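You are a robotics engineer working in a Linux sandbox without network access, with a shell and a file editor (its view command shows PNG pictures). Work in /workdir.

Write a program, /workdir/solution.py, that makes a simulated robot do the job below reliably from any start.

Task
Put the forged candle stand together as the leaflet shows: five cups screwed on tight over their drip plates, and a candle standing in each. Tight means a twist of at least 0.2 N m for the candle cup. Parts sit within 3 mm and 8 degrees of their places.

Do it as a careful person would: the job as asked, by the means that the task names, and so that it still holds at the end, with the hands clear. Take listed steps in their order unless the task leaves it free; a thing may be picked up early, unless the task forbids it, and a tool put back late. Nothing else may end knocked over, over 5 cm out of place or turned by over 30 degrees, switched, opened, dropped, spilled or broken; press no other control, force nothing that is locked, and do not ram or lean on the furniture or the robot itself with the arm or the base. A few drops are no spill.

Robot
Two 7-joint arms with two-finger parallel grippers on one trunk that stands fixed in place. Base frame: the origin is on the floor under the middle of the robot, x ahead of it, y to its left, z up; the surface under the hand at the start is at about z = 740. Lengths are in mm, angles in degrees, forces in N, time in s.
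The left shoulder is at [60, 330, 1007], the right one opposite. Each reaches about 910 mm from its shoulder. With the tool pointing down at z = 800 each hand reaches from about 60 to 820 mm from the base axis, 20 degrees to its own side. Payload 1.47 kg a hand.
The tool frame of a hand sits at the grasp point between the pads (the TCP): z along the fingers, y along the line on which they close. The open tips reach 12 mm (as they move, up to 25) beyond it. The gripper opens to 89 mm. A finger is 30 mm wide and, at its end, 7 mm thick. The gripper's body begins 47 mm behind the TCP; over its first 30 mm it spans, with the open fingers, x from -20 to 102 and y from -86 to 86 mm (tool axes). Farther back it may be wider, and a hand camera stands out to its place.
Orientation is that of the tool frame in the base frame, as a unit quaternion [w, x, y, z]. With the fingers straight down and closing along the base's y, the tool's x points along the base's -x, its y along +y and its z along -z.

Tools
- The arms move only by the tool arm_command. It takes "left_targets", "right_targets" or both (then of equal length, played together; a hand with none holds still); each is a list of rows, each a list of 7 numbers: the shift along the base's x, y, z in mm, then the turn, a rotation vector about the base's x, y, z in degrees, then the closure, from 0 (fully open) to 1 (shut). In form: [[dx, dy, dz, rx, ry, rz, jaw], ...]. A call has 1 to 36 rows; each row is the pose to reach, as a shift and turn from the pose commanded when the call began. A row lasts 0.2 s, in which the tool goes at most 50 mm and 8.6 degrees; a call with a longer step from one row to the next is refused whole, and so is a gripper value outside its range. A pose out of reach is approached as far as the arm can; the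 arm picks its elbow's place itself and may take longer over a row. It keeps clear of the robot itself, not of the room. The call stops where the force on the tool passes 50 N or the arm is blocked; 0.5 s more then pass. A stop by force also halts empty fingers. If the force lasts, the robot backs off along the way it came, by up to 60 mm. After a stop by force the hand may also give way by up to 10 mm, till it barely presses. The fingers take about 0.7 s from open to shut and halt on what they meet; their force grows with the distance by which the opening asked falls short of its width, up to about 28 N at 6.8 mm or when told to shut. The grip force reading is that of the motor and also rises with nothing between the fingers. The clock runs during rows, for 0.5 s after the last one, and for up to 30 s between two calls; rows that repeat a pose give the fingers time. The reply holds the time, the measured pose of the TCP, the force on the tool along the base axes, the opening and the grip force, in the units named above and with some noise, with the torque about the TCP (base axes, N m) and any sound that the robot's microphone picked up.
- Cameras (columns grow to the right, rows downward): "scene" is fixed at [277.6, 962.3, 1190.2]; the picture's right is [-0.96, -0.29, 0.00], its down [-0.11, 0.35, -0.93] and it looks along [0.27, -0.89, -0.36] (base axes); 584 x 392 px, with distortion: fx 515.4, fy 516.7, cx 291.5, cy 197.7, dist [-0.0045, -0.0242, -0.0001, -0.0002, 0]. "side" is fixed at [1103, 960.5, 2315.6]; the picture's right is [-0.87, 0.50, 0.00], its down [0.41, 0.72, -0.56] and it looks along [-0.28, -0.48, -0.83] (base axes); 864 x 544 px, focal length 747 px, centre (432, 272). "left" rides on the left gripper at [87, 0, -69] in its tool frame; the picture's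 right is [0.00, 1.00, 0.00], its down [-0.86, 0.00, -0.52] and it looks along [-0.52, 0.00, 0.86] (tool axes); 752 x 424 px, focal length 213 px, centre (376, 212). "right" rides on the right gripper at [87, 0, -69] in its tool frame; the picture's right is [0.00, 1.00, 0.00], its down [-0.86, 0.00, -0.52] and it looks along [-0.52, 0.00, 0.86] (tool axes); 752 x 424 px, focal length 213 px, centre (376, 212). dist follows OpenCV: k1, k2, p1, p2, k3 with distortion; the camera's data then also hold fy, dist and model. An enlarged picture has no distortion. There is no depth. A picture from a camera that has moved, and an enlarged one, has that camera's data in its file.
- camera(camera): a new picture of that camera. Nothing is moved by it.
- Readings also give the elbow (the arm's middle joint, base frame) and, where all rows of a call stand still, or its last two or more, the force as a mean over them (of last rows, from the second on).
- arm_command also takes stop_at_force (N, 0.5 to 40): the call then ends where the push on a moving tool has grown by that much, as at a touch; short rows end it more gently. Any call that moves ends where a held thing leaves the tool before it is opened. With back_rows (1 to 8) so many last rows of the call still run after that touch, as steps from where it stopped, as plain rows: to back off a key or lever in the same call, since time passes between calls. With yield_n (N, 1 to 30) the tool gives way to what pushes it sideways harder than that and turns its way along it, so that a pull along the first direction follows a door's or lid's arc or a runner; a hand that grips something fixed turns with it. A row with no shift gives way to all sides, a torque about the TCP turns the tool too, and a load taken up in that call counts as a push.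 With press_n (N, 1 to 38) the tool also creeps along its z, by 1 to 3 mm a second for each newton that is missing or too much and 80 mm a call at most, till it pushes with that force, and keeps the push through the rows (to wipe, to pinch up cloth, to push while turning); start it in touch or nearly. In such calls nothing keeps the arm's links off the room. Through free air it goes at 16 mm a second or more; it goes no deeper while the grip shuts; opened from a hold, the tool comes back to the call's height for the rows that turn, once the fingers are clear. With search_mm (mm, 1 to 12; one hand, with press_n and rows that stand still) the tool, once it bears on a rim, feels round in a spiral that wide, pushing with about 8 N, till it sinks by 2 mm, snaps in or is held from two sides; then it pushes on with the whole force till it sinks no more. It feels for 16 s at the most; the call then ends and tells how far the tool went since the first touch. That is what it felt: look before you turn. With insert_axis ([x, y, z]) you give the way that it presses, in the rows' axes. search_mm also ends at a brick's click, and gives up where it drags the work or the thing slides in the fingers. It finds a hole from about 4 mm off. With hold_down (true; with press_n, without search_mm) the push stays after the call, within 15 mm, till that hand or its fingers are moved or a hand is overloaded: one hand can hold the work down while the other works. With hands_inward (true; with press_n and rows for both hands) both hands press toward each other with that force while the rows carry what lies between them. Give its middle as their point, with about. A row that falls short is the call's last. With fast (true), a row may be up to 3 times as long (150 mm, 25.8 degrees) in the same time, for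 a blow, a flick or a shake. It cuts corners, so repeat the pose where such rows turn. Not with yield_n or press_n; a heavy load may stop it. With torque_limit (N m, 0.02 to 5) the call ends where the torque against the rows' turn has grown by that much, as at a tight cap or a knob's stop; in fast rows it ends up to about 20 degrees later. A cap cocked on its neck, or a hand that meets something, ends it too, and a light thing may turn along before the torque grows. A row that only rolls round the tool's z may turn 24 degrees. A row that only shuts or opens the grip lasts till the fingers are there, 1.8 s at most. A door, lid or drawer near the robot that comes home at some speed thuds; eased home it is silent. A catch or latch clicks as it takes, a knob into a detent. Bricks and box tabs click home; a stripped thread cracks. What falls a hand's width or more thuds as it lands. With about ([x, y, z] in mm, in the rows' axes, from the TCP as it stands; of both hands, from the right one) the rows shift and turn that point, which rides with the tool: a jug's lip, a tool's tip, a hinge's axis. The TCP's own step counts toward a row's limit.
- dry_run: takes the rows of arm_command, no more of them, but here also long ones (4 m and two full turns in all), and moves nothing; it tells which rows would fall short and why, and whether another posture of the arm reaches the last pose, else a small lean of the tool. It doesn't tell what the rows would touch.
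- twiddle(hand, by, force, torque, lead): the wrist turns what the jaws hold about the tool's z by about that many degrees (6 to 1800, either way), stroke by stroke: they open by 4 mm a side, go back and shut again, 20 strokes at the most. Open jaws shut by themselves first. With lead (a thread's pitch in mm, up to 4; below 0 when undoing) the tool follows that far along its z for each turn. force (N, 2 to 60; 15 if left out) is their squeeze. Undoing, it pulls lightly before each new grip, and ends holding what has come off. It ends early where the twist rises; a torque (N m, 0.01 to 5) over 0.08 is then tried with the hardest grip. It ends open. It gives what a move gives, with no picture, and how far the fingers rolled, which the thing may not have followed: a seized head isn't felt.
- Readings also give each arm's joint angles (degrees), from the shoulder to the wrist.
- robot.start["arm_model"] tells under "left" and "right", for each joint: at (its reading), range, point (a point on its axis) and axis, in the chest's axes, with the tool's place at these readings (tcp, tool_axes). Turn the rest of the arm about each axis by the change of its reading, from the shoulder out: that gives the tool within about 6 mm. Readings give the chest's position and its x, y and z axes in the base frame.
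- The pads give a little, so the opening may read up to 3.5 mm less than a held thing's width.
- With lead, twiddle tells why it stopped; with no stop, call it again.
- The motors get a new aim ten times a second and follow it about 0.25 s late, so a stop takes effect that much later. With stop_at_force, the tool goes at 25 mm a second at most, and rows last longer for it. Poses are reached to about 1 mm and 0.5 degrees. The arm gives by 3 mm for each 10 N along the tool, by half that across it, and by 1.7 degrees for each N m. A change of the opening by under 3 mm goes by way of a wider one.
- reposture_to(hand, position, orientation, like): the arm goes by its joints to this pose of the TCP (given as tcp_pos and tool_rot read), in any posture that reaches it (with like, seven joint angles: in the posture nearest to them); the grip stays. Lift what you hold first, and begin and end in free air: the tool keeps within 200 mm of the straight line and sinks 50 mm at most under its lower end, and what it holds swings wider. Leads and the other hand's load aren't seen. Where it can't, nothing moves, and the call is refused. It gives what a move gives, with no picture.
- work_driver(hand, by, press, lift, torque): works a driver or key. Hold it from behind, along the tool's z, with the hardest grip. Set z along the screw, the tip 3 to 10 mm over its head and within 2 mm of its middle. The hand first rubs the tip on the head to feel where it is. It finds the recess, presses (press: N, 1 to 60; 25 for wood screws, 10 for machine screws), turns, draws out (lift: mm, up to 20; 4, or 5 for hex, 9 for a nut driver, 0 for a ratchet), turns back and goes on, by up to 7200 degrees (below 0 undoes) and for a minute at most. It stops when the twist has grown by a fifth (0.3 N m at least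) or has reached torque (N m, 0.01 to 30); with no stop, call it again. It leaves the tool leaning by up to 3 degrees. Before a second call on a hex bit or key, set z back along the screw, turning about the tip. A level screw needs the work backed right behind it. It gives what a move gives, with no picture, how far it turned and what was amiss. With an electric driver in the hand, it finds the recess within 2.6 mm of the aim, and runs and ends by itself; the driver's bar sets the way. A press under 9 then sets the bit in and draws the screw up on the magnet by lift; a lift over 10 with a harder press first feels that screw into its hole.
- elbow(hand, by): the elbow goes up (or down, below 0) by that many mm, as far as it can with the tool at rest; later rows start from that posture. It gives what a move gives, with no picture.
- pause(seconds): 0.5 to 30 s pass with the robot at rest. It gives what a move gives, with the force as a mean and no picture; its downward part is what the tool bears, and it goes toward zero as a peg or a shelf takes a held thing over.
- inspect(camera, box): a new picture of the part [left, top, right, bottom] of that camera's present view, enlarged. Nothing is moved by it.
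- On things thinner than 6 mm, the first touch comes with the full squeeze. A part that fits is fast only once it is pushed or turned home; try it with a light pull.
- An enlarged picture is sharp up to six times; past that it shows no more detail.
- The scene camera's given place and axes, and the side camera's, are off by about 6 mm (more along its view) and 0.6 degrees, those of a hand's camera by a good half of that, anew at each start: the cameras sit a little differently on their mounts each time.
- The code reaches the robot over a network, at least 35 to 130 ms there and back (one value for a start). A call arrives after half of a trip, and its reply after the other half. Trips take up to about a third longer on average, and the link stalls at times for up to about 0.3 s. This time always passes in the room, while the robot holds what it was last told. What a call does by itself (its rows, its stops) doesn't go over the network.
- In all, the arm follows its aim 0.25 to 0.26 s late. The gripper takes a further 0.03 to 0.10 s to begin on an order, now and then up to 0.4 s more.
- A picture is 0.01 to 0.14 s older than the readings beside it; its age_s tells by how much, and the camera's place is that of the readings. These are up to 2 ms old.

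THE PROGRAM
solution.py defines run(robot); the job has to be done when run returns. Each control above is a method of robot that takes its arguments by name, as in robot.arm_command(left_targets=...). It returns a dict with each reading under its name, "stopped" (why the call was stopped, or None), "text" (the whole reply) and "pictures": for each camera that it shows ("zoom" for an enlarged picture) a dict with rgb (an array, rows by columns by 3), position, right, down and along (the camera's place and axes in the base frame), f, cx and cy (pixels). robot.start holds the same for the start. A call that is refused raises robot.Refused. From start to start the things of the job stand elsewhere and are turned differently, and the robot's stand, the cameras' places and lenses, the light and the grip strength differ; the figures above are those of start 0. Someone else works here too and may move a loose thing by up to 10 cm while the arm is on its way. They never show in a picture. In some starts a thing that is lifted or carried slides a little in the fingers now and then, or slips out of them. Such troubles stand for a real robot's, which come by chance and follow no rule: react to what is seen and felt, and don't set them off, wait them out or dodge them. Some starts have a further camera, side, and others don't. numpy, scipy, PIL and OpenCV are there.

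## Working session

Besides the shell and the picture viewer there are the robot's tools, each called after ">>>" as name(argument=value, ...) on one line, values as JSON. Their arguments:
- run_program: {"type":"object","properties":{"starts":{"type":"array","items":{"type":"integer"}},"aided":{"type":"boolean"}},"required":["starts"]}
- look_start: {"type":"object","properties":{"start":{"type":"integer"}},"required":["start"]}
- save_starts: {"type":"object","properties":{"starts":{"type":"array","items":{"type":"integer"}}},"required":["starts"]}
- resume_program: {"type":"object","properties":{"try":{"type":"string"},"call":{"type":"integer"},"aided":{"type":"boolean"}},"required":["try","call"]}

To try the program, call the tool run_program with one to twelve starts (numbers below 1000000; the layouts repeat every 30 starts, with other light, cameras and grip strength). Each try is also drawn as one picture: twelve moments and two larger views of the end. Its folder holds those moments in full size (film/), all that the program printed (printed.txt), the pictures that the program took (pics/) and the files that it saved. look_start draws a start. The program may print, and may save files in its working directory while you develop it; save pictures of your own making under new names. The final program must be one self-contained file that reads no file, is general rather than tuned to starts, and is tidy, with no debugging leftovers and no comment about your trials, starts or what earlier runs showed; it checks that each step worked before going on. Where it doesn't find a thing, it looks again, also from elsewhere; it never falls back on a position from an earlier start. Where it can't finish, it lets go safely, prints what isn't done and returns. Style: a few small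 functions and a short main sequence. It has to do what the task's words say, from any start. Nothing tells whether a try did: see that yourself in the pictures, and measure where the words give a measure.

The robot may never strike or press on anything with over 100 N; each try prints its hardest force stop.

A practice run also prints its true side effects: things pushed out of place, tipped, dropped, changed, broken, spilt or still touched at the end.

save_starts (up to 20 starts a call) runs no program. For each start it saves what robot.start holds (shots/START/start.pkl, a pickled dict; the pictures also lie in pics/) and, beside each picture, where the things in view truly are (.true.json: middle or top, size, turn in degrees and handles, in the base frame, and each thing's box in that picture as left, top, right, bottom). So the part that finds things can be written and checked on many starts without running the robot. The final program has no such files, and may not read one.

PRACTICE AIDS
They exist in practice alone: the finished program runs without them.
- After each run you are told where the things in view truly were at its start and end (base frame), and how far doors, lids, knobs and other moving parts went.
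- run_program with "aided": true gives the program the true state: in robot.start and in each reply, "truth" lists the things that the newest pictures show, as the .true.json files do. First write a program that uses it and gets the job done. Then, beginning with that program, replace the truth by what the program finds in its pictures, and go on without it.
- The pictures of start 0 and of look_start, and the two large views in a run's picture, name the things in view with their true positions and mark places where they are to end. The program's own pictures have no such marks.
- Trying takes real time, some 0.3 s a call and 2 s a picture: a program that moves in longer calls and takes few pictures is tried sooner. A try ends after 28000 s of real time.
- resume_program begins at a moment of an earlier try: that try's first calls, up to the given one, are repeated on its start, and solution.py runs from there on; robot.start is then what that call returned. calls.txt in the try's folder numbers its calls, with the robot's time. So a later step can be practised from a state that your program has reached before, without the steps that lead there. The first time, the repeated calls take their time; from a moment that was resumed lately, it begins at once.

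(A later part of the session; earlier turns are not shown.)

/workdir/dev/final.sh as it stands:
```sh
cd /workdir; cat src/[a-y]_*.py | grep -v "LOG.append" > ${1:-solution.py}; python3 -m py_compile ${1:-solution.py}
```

```bash
cd /workdir; sed -n 76,270p src/e_scene.py
```

```text
TILTS = (0, 15, 25, 35, 45, 55, 65, -15, -25, -35)
Plan = namedtuple("Plan", "hand hold goal")


def pinch(point, yaw, tilt, width, depth):
    """The tool pose that has the point well between the pads, and the fingertips depth under it."""
    inset = depth / (np.cos(np.radians(tilt)) + abs(np.sin(np.radians(tilt))))
    return aim(point, yaw, tilt) @ shift(np.sign(tilt) * max(15.5 - inset, 0), 0, inset - fingertip(width))


def grasps(thing, tilt):
    """The tool poses with this tilt for holding the thing."""
    kind, angle, toward = thing.kind, lean(thing.pose), heading(thing.pose[:, 2])
    if thing.name in SEATS and angle > 45:  # on its side: by the ends of its hub, the fingertips just clear of the bar
        corner = apply(thing.pose, (0, 9.5 * np.sign(thing.pose[2, 1]), 7.5))
        return [aim(corner, toward + 180 * (side > 0), tilt) @ shift(8.5 * side, 0, -fingertip(kind.width))
                for side in (1, -1) if side * tilt >= 0]
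    if thing.name in SEATS:
        yaws = heading(thing.pose[:, 0]) + np.array([0, 180])
    elif 8 < angle < 172:
        yaws = toward + np.arange(0, 360, 90 if thing.name in ("cup", "collar") else 180)
    else:
        yaws = range(0, 360, 15)
    point = apply(thing.pose, (0, 0, kind.grip if angle < 20 or thing.name in ("plate", *SEATS) else .55 * kind.height))
    floor = max(thing.points()[:, 2].min() * thing.fallen, TABLE)
    return [pinch(point, yaw, tilt, kind.width, min(kind.depth, max(point[2] - floor - 2.5, 3.5))) for yaw in yaws]


def around(points, pose):
    """The points that an arm working at this pose could meet."""
    return points[(np.linalg.norm(points - pose[:3, 3], axis=1) < 260) | (points[:, 2] > TABLE + 70)]


def effort(hand, tool, width, points, rise):
    """How awkward it is to come to this tool pose and to rise from it; infinite if it cannot be done."""
    if not all(map(hand.reaches, (tool, shift(z=rise) @ tool, hand.drawn_in(backed(tool))))):
        return np.inf
    room = 10
    for distance in (0, 50, 100, 150):
        room = min(room, hand.room(backed(tool, distance), width, points))
        if room < 0:
            return np.inf
    mishaps = sum(np.linalg.norm(step_between(pose, tool) * (1, 1, 1, 3, 3, 3)) < 100 for pose in hand.mishaps)
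    return (1.5 * (10 - room) + max(abs(np.linalg.norm(hand.span(tool)) - 430) - 170, 0) / 4
            + abs(hand.twist(tool)[0]) / 15 + 5 * hand.rests() + 15 * mishaps)


def ranked(scene, thing, tools, points):
    """Each hand's two easiest of the tool poses, as effort, hand and the thing's pose in the hand."""
    own = thing.points()[np.linalg.norm(thing.points() - tools[0][:3, 3], axis=1) > 45]
    points, best = around(np.r_[points, own], tools[0]), []
    for hand in scene.hands:
        rated = [(effort(hand, tool, thing.kind.width + 18, points, 35), hand, np.linalg.inv(tool) @ thing.pose)
                 for tool in tools]
        best += sorted(rated, key=first)[:2]
    return [entry for entry in best if entry[0] < np.inf]


def alike(name, pose):
    """The poses in which such a thing is as good as at this pose."""
    poses = [pose @ spin(z=yaw) for yaw in range(0, 360, 180 if name in SEATS else 15)]
    if name in REVERSIBLE:
        poses += [pose @ shift(z=KINDS[name].height) @ spin(x=180) for pose in poses]
    return poses


def plan_carry(scene, thing, place, rise, tilts=TILTS):
    """The easiest way to take the thing to the place, or None."""
    points, best = scene.points(thing), (np.inf, None)
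    there = around(points[np.linalg.norm(points[:, :2] - place[:2, 3], axis=1) > 16], place)
    for tilt in tilts:
        for cost, hand, hold in ranked(scene, thing, grasps(thing, tilt), points) if abs(tilt) < best[0] else ():
            for goal in alike(thing.name, place):
                end = goal @ np.linalg.inv(hold)
                if end[2, 2] < -.4 and abs(tilt) + cost < best[0]:
                    total = abs(tilt) + cost + effort(hand, end, thing.kind.width + 14, there, rise)
                    best = min(best, (total, Plan(hand, hold, goal)), key=first)
    return best[1]


def sight(scene, hand, thing, spread):
    """Finds the thing again, near where it was, in an enlarged picture."""
    near = thing.exposed()
    near = near[np.linalg.norm(apply(thing.pose, near[:, :3]) - hand.pose[:3, 3], axis=1) < 230]
    view = hand.look(apply(thing.pose, near[:, :3]))
    pose, score = fit(near, thing.pose, [view], spread, scene.points(thing), blurs=(3, 1, 0), trust=.03)
    if score < .4:
        raise Trouble(f"the {thing.name} is not where it was")
    thing.pose = pose


def watch(scene, point, slant, distance, away=0):
    """Takes a camera about so far away, to see the point from that distance and slant. Returns its hand."""
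    points, rated = scene.points(), []
    for yaw, tilt, more in np.mgrid[0:360:15, 0:51 - slant:25, 0:101:50].reshape(3, -1).T:
        eye = point + apply(spin(z=yaw) @ spin(y=slant), (distance + more) * UP)
        tool = aim(eye, yaw, tilt) @ shift(*-CAMERA[:3, 3])
        rated += [(tilt + more / 5 + abs(np.linalg.norm(step_between(hand.pose, tool)) - away) / 5
                   + effort(hand, tool, hand.width, points, 0), hand, tool) for hand in scene.hands]
    cost, hand, tool = min(rated, key=first)
    if cost == np.inf:
        raise Trouble("no hand can look there")
    scene.travel(hand, tool)
    return hand


def look_down_post(scene):
    """Finds how the flat post is turned; only its top shows that well."""
    stand = scene.stand
    points = apply(stand.pose, POST_TOP[:, :3])
    view = watch(scene, points.mean(0), 0, 135).look(points)
    pose, _ = fit(stud(shift(z=191)), stand.pose, [view], (7, 7, 0, 0, 0, 0), blurs=(1.5, .8, 0))
    pose, score = fit_turned(POST_TOP[POST_TOP[:, 2] == 178], pose, [view], .5, (.3, 0))
    if score < .4:
        raise Trouble("the post is not where it was")
    stand.pose = pose


def upturned(thing):
    return thing.name == "plate" and lean(thing.pose) > 150


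def close_on(hand, thing, hold, tool):
    """Goes in to the tool pose and closes the fingers on the thing."""
    hand.move(backed(tool, 40))
    if hand.move(tool, touch=8) and np.linalg.norm(step_between(tool, hand.pose)[:3]) > 3:
        raise Trouble(f"the fingers met something on their way to the {thing.name}")
    hand.grip(46 * upturned(thing))         # a hard grip would ride up over the thin rim
    if hand.width < thing.kind.width / 2:
        raise Trouble(f"the fingers missed the {thing.name}")
    hand.held, hand.hold = thing, spin(y=step_between(hold, np.linalg.inv(hand.pose) @ thing.pose)[4]) @ hold


def take(scene, hand, thing, hold):
    """Looks at the thing from close by and grips it."""
    tool = thing.pose @ np.linalg.inv(hold)
    scene.travel(hand, backed(tool))
    hand.grip(thing.kind.width + 18)
    sink, tilt, turn = (3, 12, 12) if thing.fallen else (0, 3 * (thing.name == "candle"), 8 * (thing.name in SEATS))
    if thing.name == "plate":
        sink, tilt, turn = 0, tilt / 3, 0
    sight(scene, hand, thing, (10, 10, sink, tilt, tilt, turn))
    step = step_between(tool, thing.pose @ np.linalg.inv(hold)) * (1, 1, 1, 0, 0, 1)
    close_on(hand, thing, hold, nudged(tool, step, tool[:3, 3]))


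def pick_up(scene, thing, plan):
    hand = plan.hand
    take(scene, hand, thing, plan.hold)
    scene.loose.remove(thing)
    raised = shift(z=35) @ hand.pose
    hand.move(raised if hand.room(raised, hand.width, scene.points()) > -2 else backed(hand.pose, 25), pace=12)


def let_go(hand, distance=50):
    hand.held = None
    hand.grip(min(hand.width + 16, 89))
    hand.move(hand.drawn_in(backed(hand.pose, distance)), pace=20)


def check_hold(hand, view):
    """Finds how the held thing sits between the fingers, and tells by how much that differs from before."""
    thing, before = hand.held, hand.pose @ hand.hold
    for spread, blurs in (((7, 1, 7, 3, 12, 2), (2, 1, .4, 0)), ((16, 2, 16, 25, 40, 12), (5, 3, 2, 1, 0))):
        pose, score = fit(thing.edges, before, [view], spread, blurs=blurs, axes=hand.pose[:3, :3],
                          trust=.1 / spread[1])
        if score > .45:
            thing.pose, hand.hold = pose, np.linalg.inv(hand.pose) @ pose
            return abs(step_between(before, pose)).max()
    return np.inf


def unrest(name, pose):
    """How far from standing such a thing ends when it is let go in this pose; infinite if that is unsure."""
    angle = min(lean(pose), 180 - lean(pose)) if name in REVERSIBLE else lean(pose)
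    if angle < (6 if name == "candle" else 12):
        return 3 * angle
    return 600 if angle > 168 else 300 if abs(angle - 90) < 15 and name != "plate" else np.inf


def free_spots(scene, thing):
    """Spots on the table within easy reach, the roomy and near ones first."""
    spots = scene.spots[scene.spots[:, 0] > 290]
    reach = np.min([np.linalg.norm(spots - hand.shoulder[:2], axis=1) for hand in scene.hands], 0)
    way = np.linalg.norm(spots - thing.pose[:2, 3], axis=1)
    space = cKDTree(np.r_[scene.points(thing), scene.reserved][:, :2]).query(spots)[0]
    cost = way + 6 * np.maximum(120 - space, 0)
    return spots[[index for index in np.argsort(cost) if 340 < reach[index] < 640 and way[index] > 50]]


def plan_landing(scene, thing, options):
    """The best way to set the thing on a free spot, with one of the holds (effort, hand, hold), or None."""
    points, spots = scene.points(thing), free_spots(scene, thing)[:100:7]
    taken = cKDTree(np.r_[points, scene.reserved][:, :2])
    ways = [(cost + abs(tilt) / 3 + unrest(thing.name, aim(UP, 0, tilt) @ hold), hand, hold, tilt)
```

```bash
cd /workdir; cat dev/tail.py dev/stress.py dev/x_stuck.py dev/lib.py; grep -n -i "trouble\|shove\|drop" runs/046_start80/log.txt | cut -c1-220 | tail -30
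```

```text
# ---- development harness
import os as _os, time as _time, pickle as _pickle, traceback as _tb
np.set_printoptions(suppress=True,precision=1,linewidth=250)
class _Log(list):
    clock=0; calls=0; pics=0
    def append(s,x):
        if isinstance(x,str): open('log.txt','a').write(f'[{s.clock:.0f}s c{s.calls}] {x}\n')
LOG=_Log()
class _Robot:
    def __init__(s,r): s.r=r; s.start=r.start; s.Refused=r.Refused
    def __getattr__(s,k):
        def f(**kw):
            r=getattr(s.r,k)(**kw); LOG.calls+=1; LOG.clock=r.get('clock',LOG.clock)
            if r.get('pictures'): LOG.pics+=1; LOG.truth=r.get('truth')
            if k=='arm_command':
                side='left' if 'left_targets' in kw else 'right'; rows=kw[side+'_targets']
                extra=' | '.join(l for l in r['text'].split('\n') if not l.startswith(('left_','right_','chest','clock','stops so far')) and 'joints allow' not in l)
                open('moves.txt','a').write(f"[{LOG.clock:.0f}s c{LOG.calls}] {side} n={len(rows)} {np.array(rows[-1])} -> {r[side+'_tcp_pos']} w={r[side+'_grip_width']} F={r[side+'_contact_force']} T={r[side+'_wrist_torque']} q={np.round(r[side+'_joint angles']).astype(int)} {extra}\n")
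                if extra and 'as much as was asked' not in extra: LOG.append('NOTE '+extra[:200])
            return r
        return f
_fit=fit
def fit(edges,pose,views,spread,blockers=NOTHING,**kw):
    p,sc=_fit(edges,pose,views,spread,blockers,**kw)
    import sys; who=sys._getframe(1).f_code.co_name
    if len(views)==1 and who!='<genexpr>':
        v=views[0]; n=len(_os.listdir('fits'))//2
        LOG.append(f'  fit#{n} {who} {sc:.2f} at {p[:3,3]} moved {step_between(pose,p)}')
        im=(255*(v.rgb/255.)**.7).astype('u1')
        for u in v.pixel(visible(edges,p,v,blockers)[0]): cv2.circle(im,tuple((u*8).round().astype(int).tolist()),8,(0,255,0),-1,cv2.LINE_AA,3)
        cv2.putText(im,f'{n} {who} {sc:.2f}',(5,25),0,.9,(255,0,0),2); cv2.imwrite(f'fits/{n:03d}.jpg',im[...,::-1])
        d=dict(v.__dict__,fields={},rgb=cv2.imencode('.jpg',v.rgb,[1,97])[1])
        _pickle.dump((who,edges.astype('f4'),pose,d,spread,blockers[np.linalg.norm(blockers-v.eye,axis=1)<300].astype('f4'),kw,p,sc,getattr(LOG,'truth',None)),open(f'fits/{n:03d}.pkl','wb'))
    return p,sc
_ft=fit_turned
def fit_turned(e,p,v,*a):
    r=_ft(e,p,v,*a)
    if len(v)==1: LOG.append(f'  turned {r[1]:.2f} yaw {heading(r[0][:,0]):.1f}')
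    return r
def _wrap(name,text):
    f=globals()[name]
    def g(*a,**k):
        LOG.append(name+' '+text(*a,**k)); return f(*a,**k)
    globals()[name]=g
def _tool(p): return f'{p[:3,3]} yaw {wrap(heading(p[:3,1])+90):.0f} tilt {180-lean(p):.0f}'
_wrap('take',lambda sc,h,t,hold:f'{t.name} {h.side} '+_tool(t.pose@np.linalg.inv(hold)))
_wrap('put_down',lambda sc,h,g:f'{h.held.name} at {g[:3,3]} lean {lean(g):.0f} '+_tool(g@np.linalg.inv(h.hold)))
def _state(sc): return dict(stand=sc.stand and (sc.stand.pose,sc.stand.parts),loose=[(t.name,t.pose,t.fallen) for t in sc.loose],fixed=sc.fixed,spots=sc.spots,reserved=sc.reserved,pending=sc.pending,hands=[(h.mount,h.bias,h.lag,h.jaw) for h in sc.hands])
def restore(sc,f):
    d=_pickle.load(open(f,'rb')); sc.stand=Thing('foot',d['stand'][0]); sc.stand.load(d['stand'][1])
    sc.loose=[Thing(*a) for a in d['loose']]; sc.fixed,sc.spots,sc.reserved,sc.pending=d['fixed'],d['spots'],d['reserved'],d.get('pending')
    for h,v in zip(sc.hands,d['hands']): h.mount,h.bias,h.lag,h.jaw=v
def _save(sc,*a):
    _pickle.dump(_state(sc),open(f'state_{LOG.calls}.pkl','wb')); return f'{a[0] if a else ""} cpu {_time.process_time():.0f}'
for _n in ('mount','bring_foot_in','free_hands'): _wrap(_n,_save)
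def resumed(robot,run,call):
    LOG.calls=call; r=robot.pause(seconds=.5); lens=_pickle.load(open('/workdir/shots/0/start.pkl','rb'))['pictures']; robot.start=dict(r,pictures=lens)
    sc=Scene(robot); restore(sc,f'/workdir/runs/{run}/state_{call}.pkl')
    for h in sc.hands: h.read(r)
    return sc
_vote=vote
def vote(views):
    _pickle.dump([dict(v.__dict__,fields={},truth=getattr(LOG,'truth',None)) for v in views],open(f'views_{LOG.calls}.pkl','wb')); return _vote(views)
_search=search
def search(views,votes,wanted,known,upset):
    F=_search(views,votes,wanted,known,upset); low=sorted(F,key=lambda t:t.score-t.fallen)[:max(2,sum(t.fallen for t in F))]
    LOG.append(f'found {len(F)} of {sum(wanted.values())} lacking {dict(wanted-Counter(t.name for t in F))} lowest '+'; '.join(f'{t.name} {t.pose[:3,3].round().astype(int)} {lean(t.pose):.0f} {t.score:.2f}'+'*'*t.fallen for t in low)); return F
_run=run
def run(robot):
    _os.makedirs('fits',exist_ok=True)
    try: globals().get('experiment',_run)(_Robot(robot))
    except Exception: LOG.append('CRASH '+' | '.join(l.strip() for l in _tb.format_exc().split('\n') if l.startswith(('  File',)) or l[:1].isalpha() or l[:1]=='<')[-400:].replace('File "solution.py", ','')); print('crash')
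    import resource; LOG.append(f'end cpu {_time.process_time():.0f} rss {resource.getrusage(0).ru_maxrss//1024}')

STRESS=.12
_send=Hand.send; _rng=np.random.default_rng(int(_time.time()*1000)%2**31+_os.getpid()); _drops=[]
def send(h,steps,**o):
    if h.held and h.held.name!='foot' and len(steps)>=8 and not o and h.held.pose[2,3]>TABLE+20 and _rng.random()<STRESS and len(_drops)<4:
        k=int(_rng.integers(1,min(len(steps),15)+1)); _drops.append(k); name=h.held.name
        rows=[[*map(float,s),1. if i<k-1 else max(1-(h.width+30)/89,0)] for i,s in enumerate(steps[:k+1])]
        h.read(h.robot.arm_command(**{h.side+'_targets':rows})); LOG.append(f'DROP {name} row {k} of {len(steps)} at {h.pose[:3,3]}')
        h.read(h.robot.arm_command(**{h.side+'_targets':[[0,0,0,0,0,0,1.]]}))
        return _send(h,[np.zeros(6)])
    return _send(h,steps,**o)
Hand.send=send
_fh=free_hands; _fails=[]
def free_hands(sc):
    _fails.append((len(sc.stand.parts) if sc.stand else 0,len(_drops)))
    if _fails.count(_fails[-1])>4: raise SystemExit('given up')
    return _fh(sc)

def experiment(robot):
    scene=resumed(robot,'041_start86',171); LOG.calls=194
    scene.loose=[t for t in scene.loose if t.name!='collar']
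    for k in range(3): mount(scene,*to_do(scene.stand)[0])
import glob,pickle,os,sys,time; sys.path.insert(0,"/workdir/dev")
exec(''.join(open(f).read() for f in sorted(glob.glob('/workdir/src/[a-y]_*.py'))))
np.set_printoptions(suppress=True,precision=2,linewidth=200)
NAMES={'candle stand foot':'foot','twisted sleeve':'sleeve','long scrolled arm':'long arm','short scrolled arm':'short arm','brass collar':'collar','bright spindle':'spindle','drip plate':'plate','candle':'candle'}
def load(s,key='a'):
    f=sorted(glob.glob(f'/workdir/runs/*_start{s}/survey.pkl'))[-1]; S=pickle.load(open(f,'rb')); c=f.replace('survey','mount2')
    if not os.path.exists(c): pickle.dump({k:calibrate([View(p,np.zeros(6),9) for p in S['a'][k]]) for k in('left','right')},open(c,'wb'))
    M=pickle.load(open(c,'rb'))
    if key not in S: return None,None
    return [View(p,M[k],p.get('width',9)) for k in M for p in S[key][k]],S[key]['truth']
def draw(v,edges,pose,blockers=np.zeros((0,3)),im=None,col=(0,255,0)):
    if im is None: im=(255*(v.rgb/255.)**.7).astype('u1')
    for u in v.pixel(visible(edges,pose,v,blockers)[0]): cv2.circle(im,tuple((u*8).round().astype(int).tolist()),7,col,-1,cv2.LINE_AA,3)
    return im
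def sheet(ims,cols=2,sc=1.,f='/tmp/m.png'):
    W,H=int(752*sc),int(424*sc); o=[]
    for i in ims:
        k=min(W/i.shape[1],H/i.shape[0]); i=cv2.resize(i,None,fx=k,fy=k,interpolation=cv2.INTER_AREA)[:H,:W]; c=np.zeros((H,W,3),'u1'); c[:i.shape[0],:i.shape[1]]=i; o.append(c)
    while len(o)%cols: o.append(o[0]*0)
    cv2.imwrite(f,np.vstack([np.hstack(o[i:i+cols]) for i in range(0,len(o),cols)])[...,::-1])
LOG=[]
def getfit(run,n):
    who,edges,pose,d,spread,blockers,kw,p,sc,truth=pickle.load(open(glob.glob(f'/workdir/runs/{run}')[0]+f'/fits/{n:03d}.pkl','rb'))
    v=View.__new__(View); v.__dict__=dict(d,rgb=cv2.imdecode(d['rgb'],1)); return edges.astype(float),pose,v,spread,blockers,kw,p,sc,truth
def getviews(f):
    out=[]
    for d in pickle.load(open(f,'rb')): v=View.__new__(View); v.__dict__=d; out.append(v)
    return out
def rectify(v,pose,R,k,g=.7):
    y,x=np.mgrid[R:-R:-1/k,-R:R:1/k]; return cv2.remap((255*(v.rgb/255.)**g).astype('u1'),v.pixel(apply(pose,np.dstack([x,y,0*x]))),None,2)
class _Fake:
    start=pickle.load(open('/workdir/shots/0/start.pkl','rb'))
def getscene(run,c=None):
    fs=sorted(glob.glob(f'/workdir/runs/{run}/state_*.pkl'),key=lambda f:int(f.split('_')[-1][:-4]))
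    f=[g for g in fs if c is None or int(g.split('_')[-1][:-4])<=c][-1]; d=pickle.load(open(f,'rb')); sc=Scene(_Fake)
    sc.stand=Thing('foot',d['stand'][0]); sc.stand.load(d['stand'][1]); sc.loose=[Thing(*a) for a in d['loose']]
    sc.fixed,sc.spots,sc.reserved,sc.pending=d['fixed'],d['spots'],d['reserved'],d.get('pending')
    for h in sc.hands: h.pose=h.rest
    return sc
def topview(sc,extra=(),k=.9):
    im=np.full((int(900*k),int(1300*k),3),255,'u1')
    def put(P,col):
        for x,y in P[:,:2]: cv2.circle(im,(int((700-y)*k),int((1050-x)*k)),1,col,-1)
    put(sc.spots,(200,200,200)); put(sc.fixed,(200,120,0)); put(sc.stand.points(),(0,0,0))
    for t in sc.loose: put(t.points(),(0,0,255))
    for P in extra: put(P,(255,0,0))
    return im
92:[595s c247] DROP plate row 3 of 12 at [ 637.8 -285.7  850.1]
93:[597s c249] TROUBLE the plate left the fingers
166:[1147s c416] DROP cup row 7 of 10 at [ 486.4 -143.   944.5]
167:[1149s c418] TROUBLE the cup left the fingers
215:[1558s c539] DROP candle row 9 of 11 at [ 302.1   40.3 1001.7]
216:[1560s c541] TROUBLE the candle left the fingers
259:[1779s c653] shove foot by [40.  69.3  0. ] from [ 329.6 -141.1  771.7] tilt 25
261:[1819s c659] TROUBLE stopped in row 1 (right hand): the force on the tool passed its limit at 50 N (the readings are from after the stop); the commanded pose is now the measured one
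276:[1922s c707] shove foot by [40.  69.3  0. ] from [ 329.8 -140.3  771.7] tilt 25
278:[1958s c712] TROUBLE stopped in row 1 (right hand): the force on the tool passed its limit at 50 N (the readings are from after the stop); the commanded pose is now the measured one
293:[2059s c759] shove foot by [40.  69.3  0. ] from [ 330.1 -139.8  771.7] tilt 25
294:[2096s c765] TROUBLE no hand can take the candle
309:[2199s c812] shove foot by [40.  69.3  0. ] from [ 331.  -138.5  771.7] tilt 25
310:[2243s c818] TROUBLE no hand can take the candle
325:[2354s c865] shove foot by [40.  69.3  0. ] from [ 331.6 -137.8  771.7] tilt 25
326:[2398s c871] TROUBLE no hand can take the candle
```

```bash
cd /workdir; grep -E " c(65[4-9]|66[0-1]|70[8-9]|71[0-3]|76[0-5]|81[3-8])\]" runs/046_start80/moves.txt | cut -c1-330; sed -n 216,262p runs/046_start80/log.txt | grep -v "fit#" | cut -c1-200
```

```text
[1805s c654] left n=20 [-165.4  600.7   12.2   -0.    -0.1   94.8    0.6] -> [299.1, 580.4, 1060.2] w=36.4 F=[-0.3, 0.4, 0.0] T=[-0.01, 0.0, 0.04] q=[-16 -28 -23 126 -11  81  15] 
[1813s c656] right n=16 [  42.9  416.5 -234.7   20.7   14.1   -9.8    0.4] -> [342.3, -163.0, 825.0] w=50.6 F=[0.0, -0.7, 0.0] T=[0.01, 0.02, -0.02] q=[-19  -9  37 152  41  49  47] 
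[1814s c657] right n=1 [0. 0. 0. 0. 0. 0. 1.] -> [342.3, -163.2, 825.0] w=0.1 F=[-0.3, -0.7, 0.0] T=[0.01, 0.0, -0.01] q=[-19  -9  37 152  41  49  47] 
[1817s c658] right n=2 [-12.4  22.  -54.2   0.1   0.1   0.1   1. ] -> [329.7, -140.9, 771.2] w=0.1 F=[0.1, 0.5, -0.9] T=[0.03, -0.03, -0.01] q=[-16   3  40 154  43  35  46] 
[1819s c659] right n=3 [45.2 77.8 -0.   0.   0.   0.1  1. ] -> [335.3, -132.2, 771.5] w=0.3 F=[-1.3, -1.1, 0.9] T=[-0.01, 0.03, 0.05] q=[-15   5  40 151  39  35  52] stopped in row 1 (right hand): the force on the tool passed its limit at 50 N (the readings are from after the stop); the commanded pose is now the measured one
[1820s c660] right n=3 [  9.3 -13.8  36.4   0.    0.    0.    1. ] -> [344.5, -146.3, 807.4] w=0.1 F=[-0.4, 0.0, -0.1] T=[0.01, 0.01, -0.01] q=[-16  -3  38 150  38  44  51] 
[1950s c708] right n=22 [-123.1 -173.9  -55.     3.7   28.4 -103.1    0.4] -> [344.1, -161.6, 992.8] w=50.4 F=[0.9, 0.0, -0.2] T=[0.02, 0.01, -0.01] q=[ -1 -25  13 137  30  78  61] 
[1952s c709] right n=5 [  -0.3   -0.2 -166.6    0.    -0.1   -0.     0.4] -> [342.6, -161.9, 826.1] w=50.4 F=[-0.6, -0.3, -0.1] T=[0.01, -0.03, -0.02] q=[  1  -8  17 152  37  48  50] 
[1953s c710] right n=1 [0. 0. 0. 0. 0. 0. 1.] -> [342.5, -161.9, 826.1] w=0.2 F=[0.2, 0.2, -1.0] T=[0.0, -0.04, 0.01] q=[  1  -8  17 152  37  48  50] 
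[1956s c711] right n=2 [-12.4  21.9 -54.3   0.1   0.1   0.1   1. ] -> [329.8, -140.6, 771.9] w=0.2 F=[0.6, -0.9, 0.6] T=[-0.01, 0.0, 0.02] q=[  4   2  20 154  45  35  45] 
[1958s c712] right n=3 [45.2 78.1 -0.   0.1  0.   0.1  1. ] -> [336.2, -131.7, 772.4] w=2.2 F=[0.7, -0.5, 0.6] T=[-0.04, 0.02, 0.02] q=[  5   4  20 151  41  36  51] stopped in row 1 (right hand): the force on the tool passed its limit at 50 N (the readings are from after the stop); the commanded pose is now the measured one
[1959s c713] right n=3 [  9.2 -13.7  36.4   0.    0.    0.    1. ] -> [344.7, -145.4, 808.5] w=0.1 F=[-0.3, -0.4, 0.0] T=[-0.01, 0.01, -0.02] q=[  3  -3  18 150  37  44  53] 
[2086s c760] right n=22 [-123.9 -174.   -55.7    3.7   28.7 -103.     0.4] -> [343.1, -162.7, 992.0] w=50.0 F=[-0.5, -0.3, 0.4] T=[0.03, 0.0, -0.02] q=[ -1 -25  13 138  30  78  61] 
[2088s c761] right n=5 [   0.1    0.3 -166.6   -0.1    0.    -0.     0.4] -> [343.2, -161.8, 824.9] w=50.0 F=[0.0, -1.0, 0.5] T=[-0.01, 0.0, 0.02] q=[  1  -7  17 152  37  48  49] 
[2089s c762] right n=1 [0. 0. 0. 0. 0. 0. 1.] -> [343.1, -162.0, 824.6] w=0.1 F=[0.3, -0.2, 0.0] T=[0.02, -0.01, 0.02] q=[  2  -7  17 152  37  48  49] 
[2092s c763] right n=2 [-12.5  22.2 -53.9  -0.1   0.   -0.1   1. ] -> [331.3, -139.8, 771.5] w=0.1 F=[0.5, 0.4, 0.6] T=[0.0, 0.01, 0.01] q=[  5   3  20 153  44  36  45] 
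[2094s c764] right n=3 [44.9 78.  -0.1 -0.1  0.  -0.1  1. ] -> [335.4, -130.4, 771.8] w=0.1 F=[-2.0, -2.0, 2.5] T=[-0.02, 0.03, 0.06] q=[  6   4  20 151  41  36  50] stopped in row 1 (right hand): the force on the tool changed by as much as was asked; the commanded pose now lies on the row's line, as far along as the tool got
[2096s c765] right n=4 [ 14.2 -20.8  54.5   0.    0.    0.    1. ] -> [350.8, -152.0, 826.1] w=0.1 F=[-0.1, -0.6, -0.3] T=[-0.02, 0.01, 0.0] q=[  3  -5  17 149  35  48  53] 
[2234s c813] right n=22 [-123.7 -173.4  -54.9    3.7   28.5 -103.2    0.4] -> [343.8, -160.5, 991.8] w=50.7 F=[-0.1, 0.8, 0.0] T=[-0.03, -0.03, -0.01] q=[  0 -25  13 138  30  78  62] 
[2235s c814] right n=5 [   0.2   -0.  -166.4   -0.    -0.1    0.     0.4] -> [344.7, -160.7, 826.2] w=50.7 F=[0.1, 0.4, -0.4] T=[0.0, 0.03, 0.02] q=[  2  -7  16 151  37  48  50] 
[2237s c815] right n=1 [0. 0. 0. 0. 0. 0. 1.] -> [344.4, -160.6, 825.9] w=0.1 F=[0.1, -0.3, 0.0] T=[0.0, -0.01, 0.0] q=[  2  -7  17 151  37  48  50] 
[2240s c816] right n=2 [-12.5  21.9 -54.1   0.2   0.   -0.1   1. ] -> [331.8, -138.2, 772.2] w=0.1 F=[-0.7, -0.8, 0.2] T=[0.06, -0.02, -0.01] q=[  5   3  20 153  44  36  46] 
[2241s c817] right n=3 [45.  77.8 -0.2  0.1 -0.  -0.   1. ] -> [336.6, -129.7, 772.8] w=0.1 F=[-2.4, -3.5, 2.6] T=[-0.02, 0.07, -0.01] q=[  6   5  20 150  40  37  51] stopped in row 1 (right hand): the force on the tool changed by as much as was asked; the commanded pose now lies on the row's line, as far along as the tool got
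[2243s c818] right n=4 [ 14.5 -20.4  54.5   0.    0.    0.    1. ] -> [351.5, -150.4, 826.4] w=0.1 F=[-0.2, 0.5, 0.0] T=[0.01, 0.01, 0.02] q=[  3  -5  16 148  35  48  54] 
[1560s c541] TROUBLE the candle left the fingers
[1560s c541] free_hands  cpu 253
[1629s c579] fixture [(1.02, array([514., 302.]), 89), (1.02, array([514., 302.]), -91)] 141 26
[1629s c579] fixture [(0.24, array([ 709., -279.]), 52), (0.34, array([ 710., -279.]), -128)] 112 63
[1629s c579] stand 0.74
[1653s c582] confirm candle: score 0.15 off [ 0.8  1.9 -3.6  0.3 -2.6  0. ]
[1658s c584] confirm candle: score 0.14 off [ 1.1  0.3 -3.1 -0.3  0.5 -0. ]
[1658s c584] found 5 of 5 lacking {} lowest candle [242  33 747] 80 0.84*; candle [516 414 745] 0 0.95
[1658s c584] mount candle cpu 282
[1658s c584] take candle left [512.3 246.7 812. ] yaw -45 tilt 0
[1689s c598] lower candle: entry 21.5 end -2.0 left 0.2 miss [-0.2  0.1  0.2  0.1  0.1 -0.3] F [-0.9  0.7  0.1]
[1694s c602] confirm candle: score 1.22 off [ 2.5 -2.   1.4 -1.3 -1.3 -0. ]
[1694s c602] mount candle cpu 286
[1694s c602] take candle left [513.9 302.9 812. ] yaw -45 tilt 0
[1718s c615] lower candle: entry 21.5 end -2.0 left 0.7 miss [-0.7 -0.6  0.7  0.1 -0.1 -0.2] F [0.9 2.  2.4]
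[1724s c619] confirm candle: score 1.16 off [ 0.1  0.2  1.6 -0.1  0.4  0. ]
[1724s c619] mount candle cpu 288
[1724s c619] take candle left [515.1 358.8 812. ] yaw 45 tilt 0
[1748s c632] lower candle: entry 21.5 end -2.0 left 0.5 miss [-0.1  0.2  0.5 -0.1 -0.1  0.1] F [-0.2  0.9  0.6]
[1752s c636] confirm candle: score 1.12 off [ 1.5 -1.9  1.  -1.3 -0.7  0. ]
[1752s c636] mount candle cpu 291
[1752s c636] take candle left [516.4 414.5 812. ] yaw 15 tilt 0
[1774s c649] lower candle: entry 21.5 end -2.0 left 1.4 miss [ 0.9  0.3  1.4 -0.3  0.1 -0.2] F [ 0.8 -0.5  0.5]
[1779s c653] confirm candle: score 1.06 off [ 1.9 -1.1  1.1 -0.4 -0.4  0. ]
[1779s c653] mount candle cpu 293
[1779s c653] shove foot by [40.  69.3  0. ] from [ 329.6 -141.1  771.7] tilt 25
[1819s c659] NOTE stopped in row 1 (right hand): the force on the tool passed its limit at 50 N (the readings are from after the stop); the commanded pose is now the measured one
[1819s c659] TROUBLE stopped in row 1 (right hand): the force on the tool passed its limit at 50 N (the readings are from after the stop); the commanded pose is now the measured one
[1819s c659] free_hands  cpu 318
```

View /workdir/runs/046_start80/film.png

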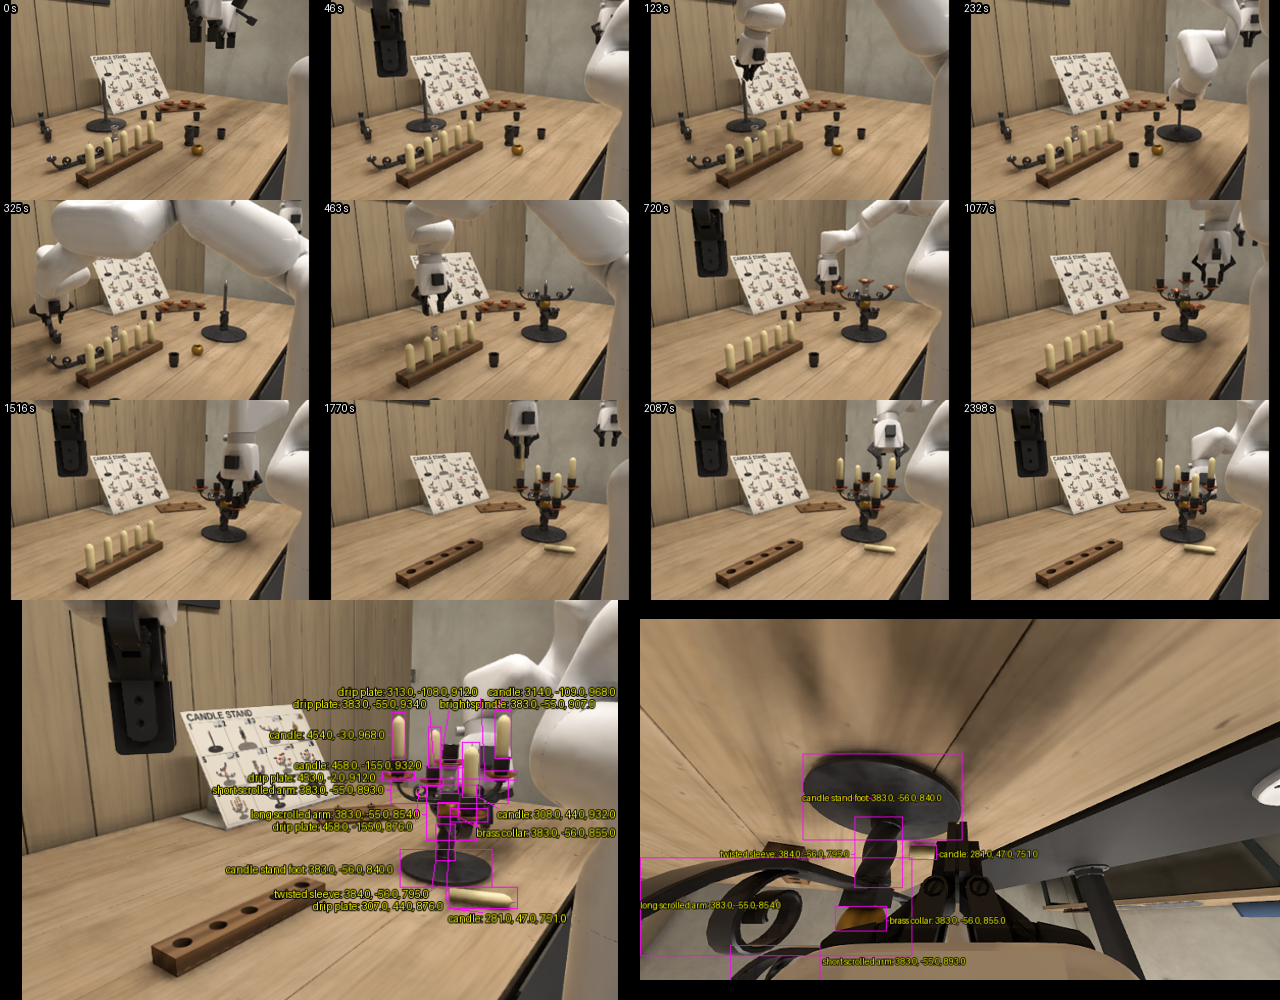

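```bash
cd /workdir; sh dev/final.sh; awk 'length>120' solution.py | wc -l; grep -n "LOG\|_tb" solution.py; wc -l solution.py; mkdir -p dev/keep; cp solution.py dev/keep/final_a.py; cp -r src dev/keep/src_a; free -m; nproc; df -h /workdir | tail -1
```

```text
0
1570 solution.py
               total        used        free      shared  buff/cache   available
Mem:            3984         397        1818          13        2043        3587
Swap:              0           0           0
2
/dev/vda        252G   12G   70G  14% /
```

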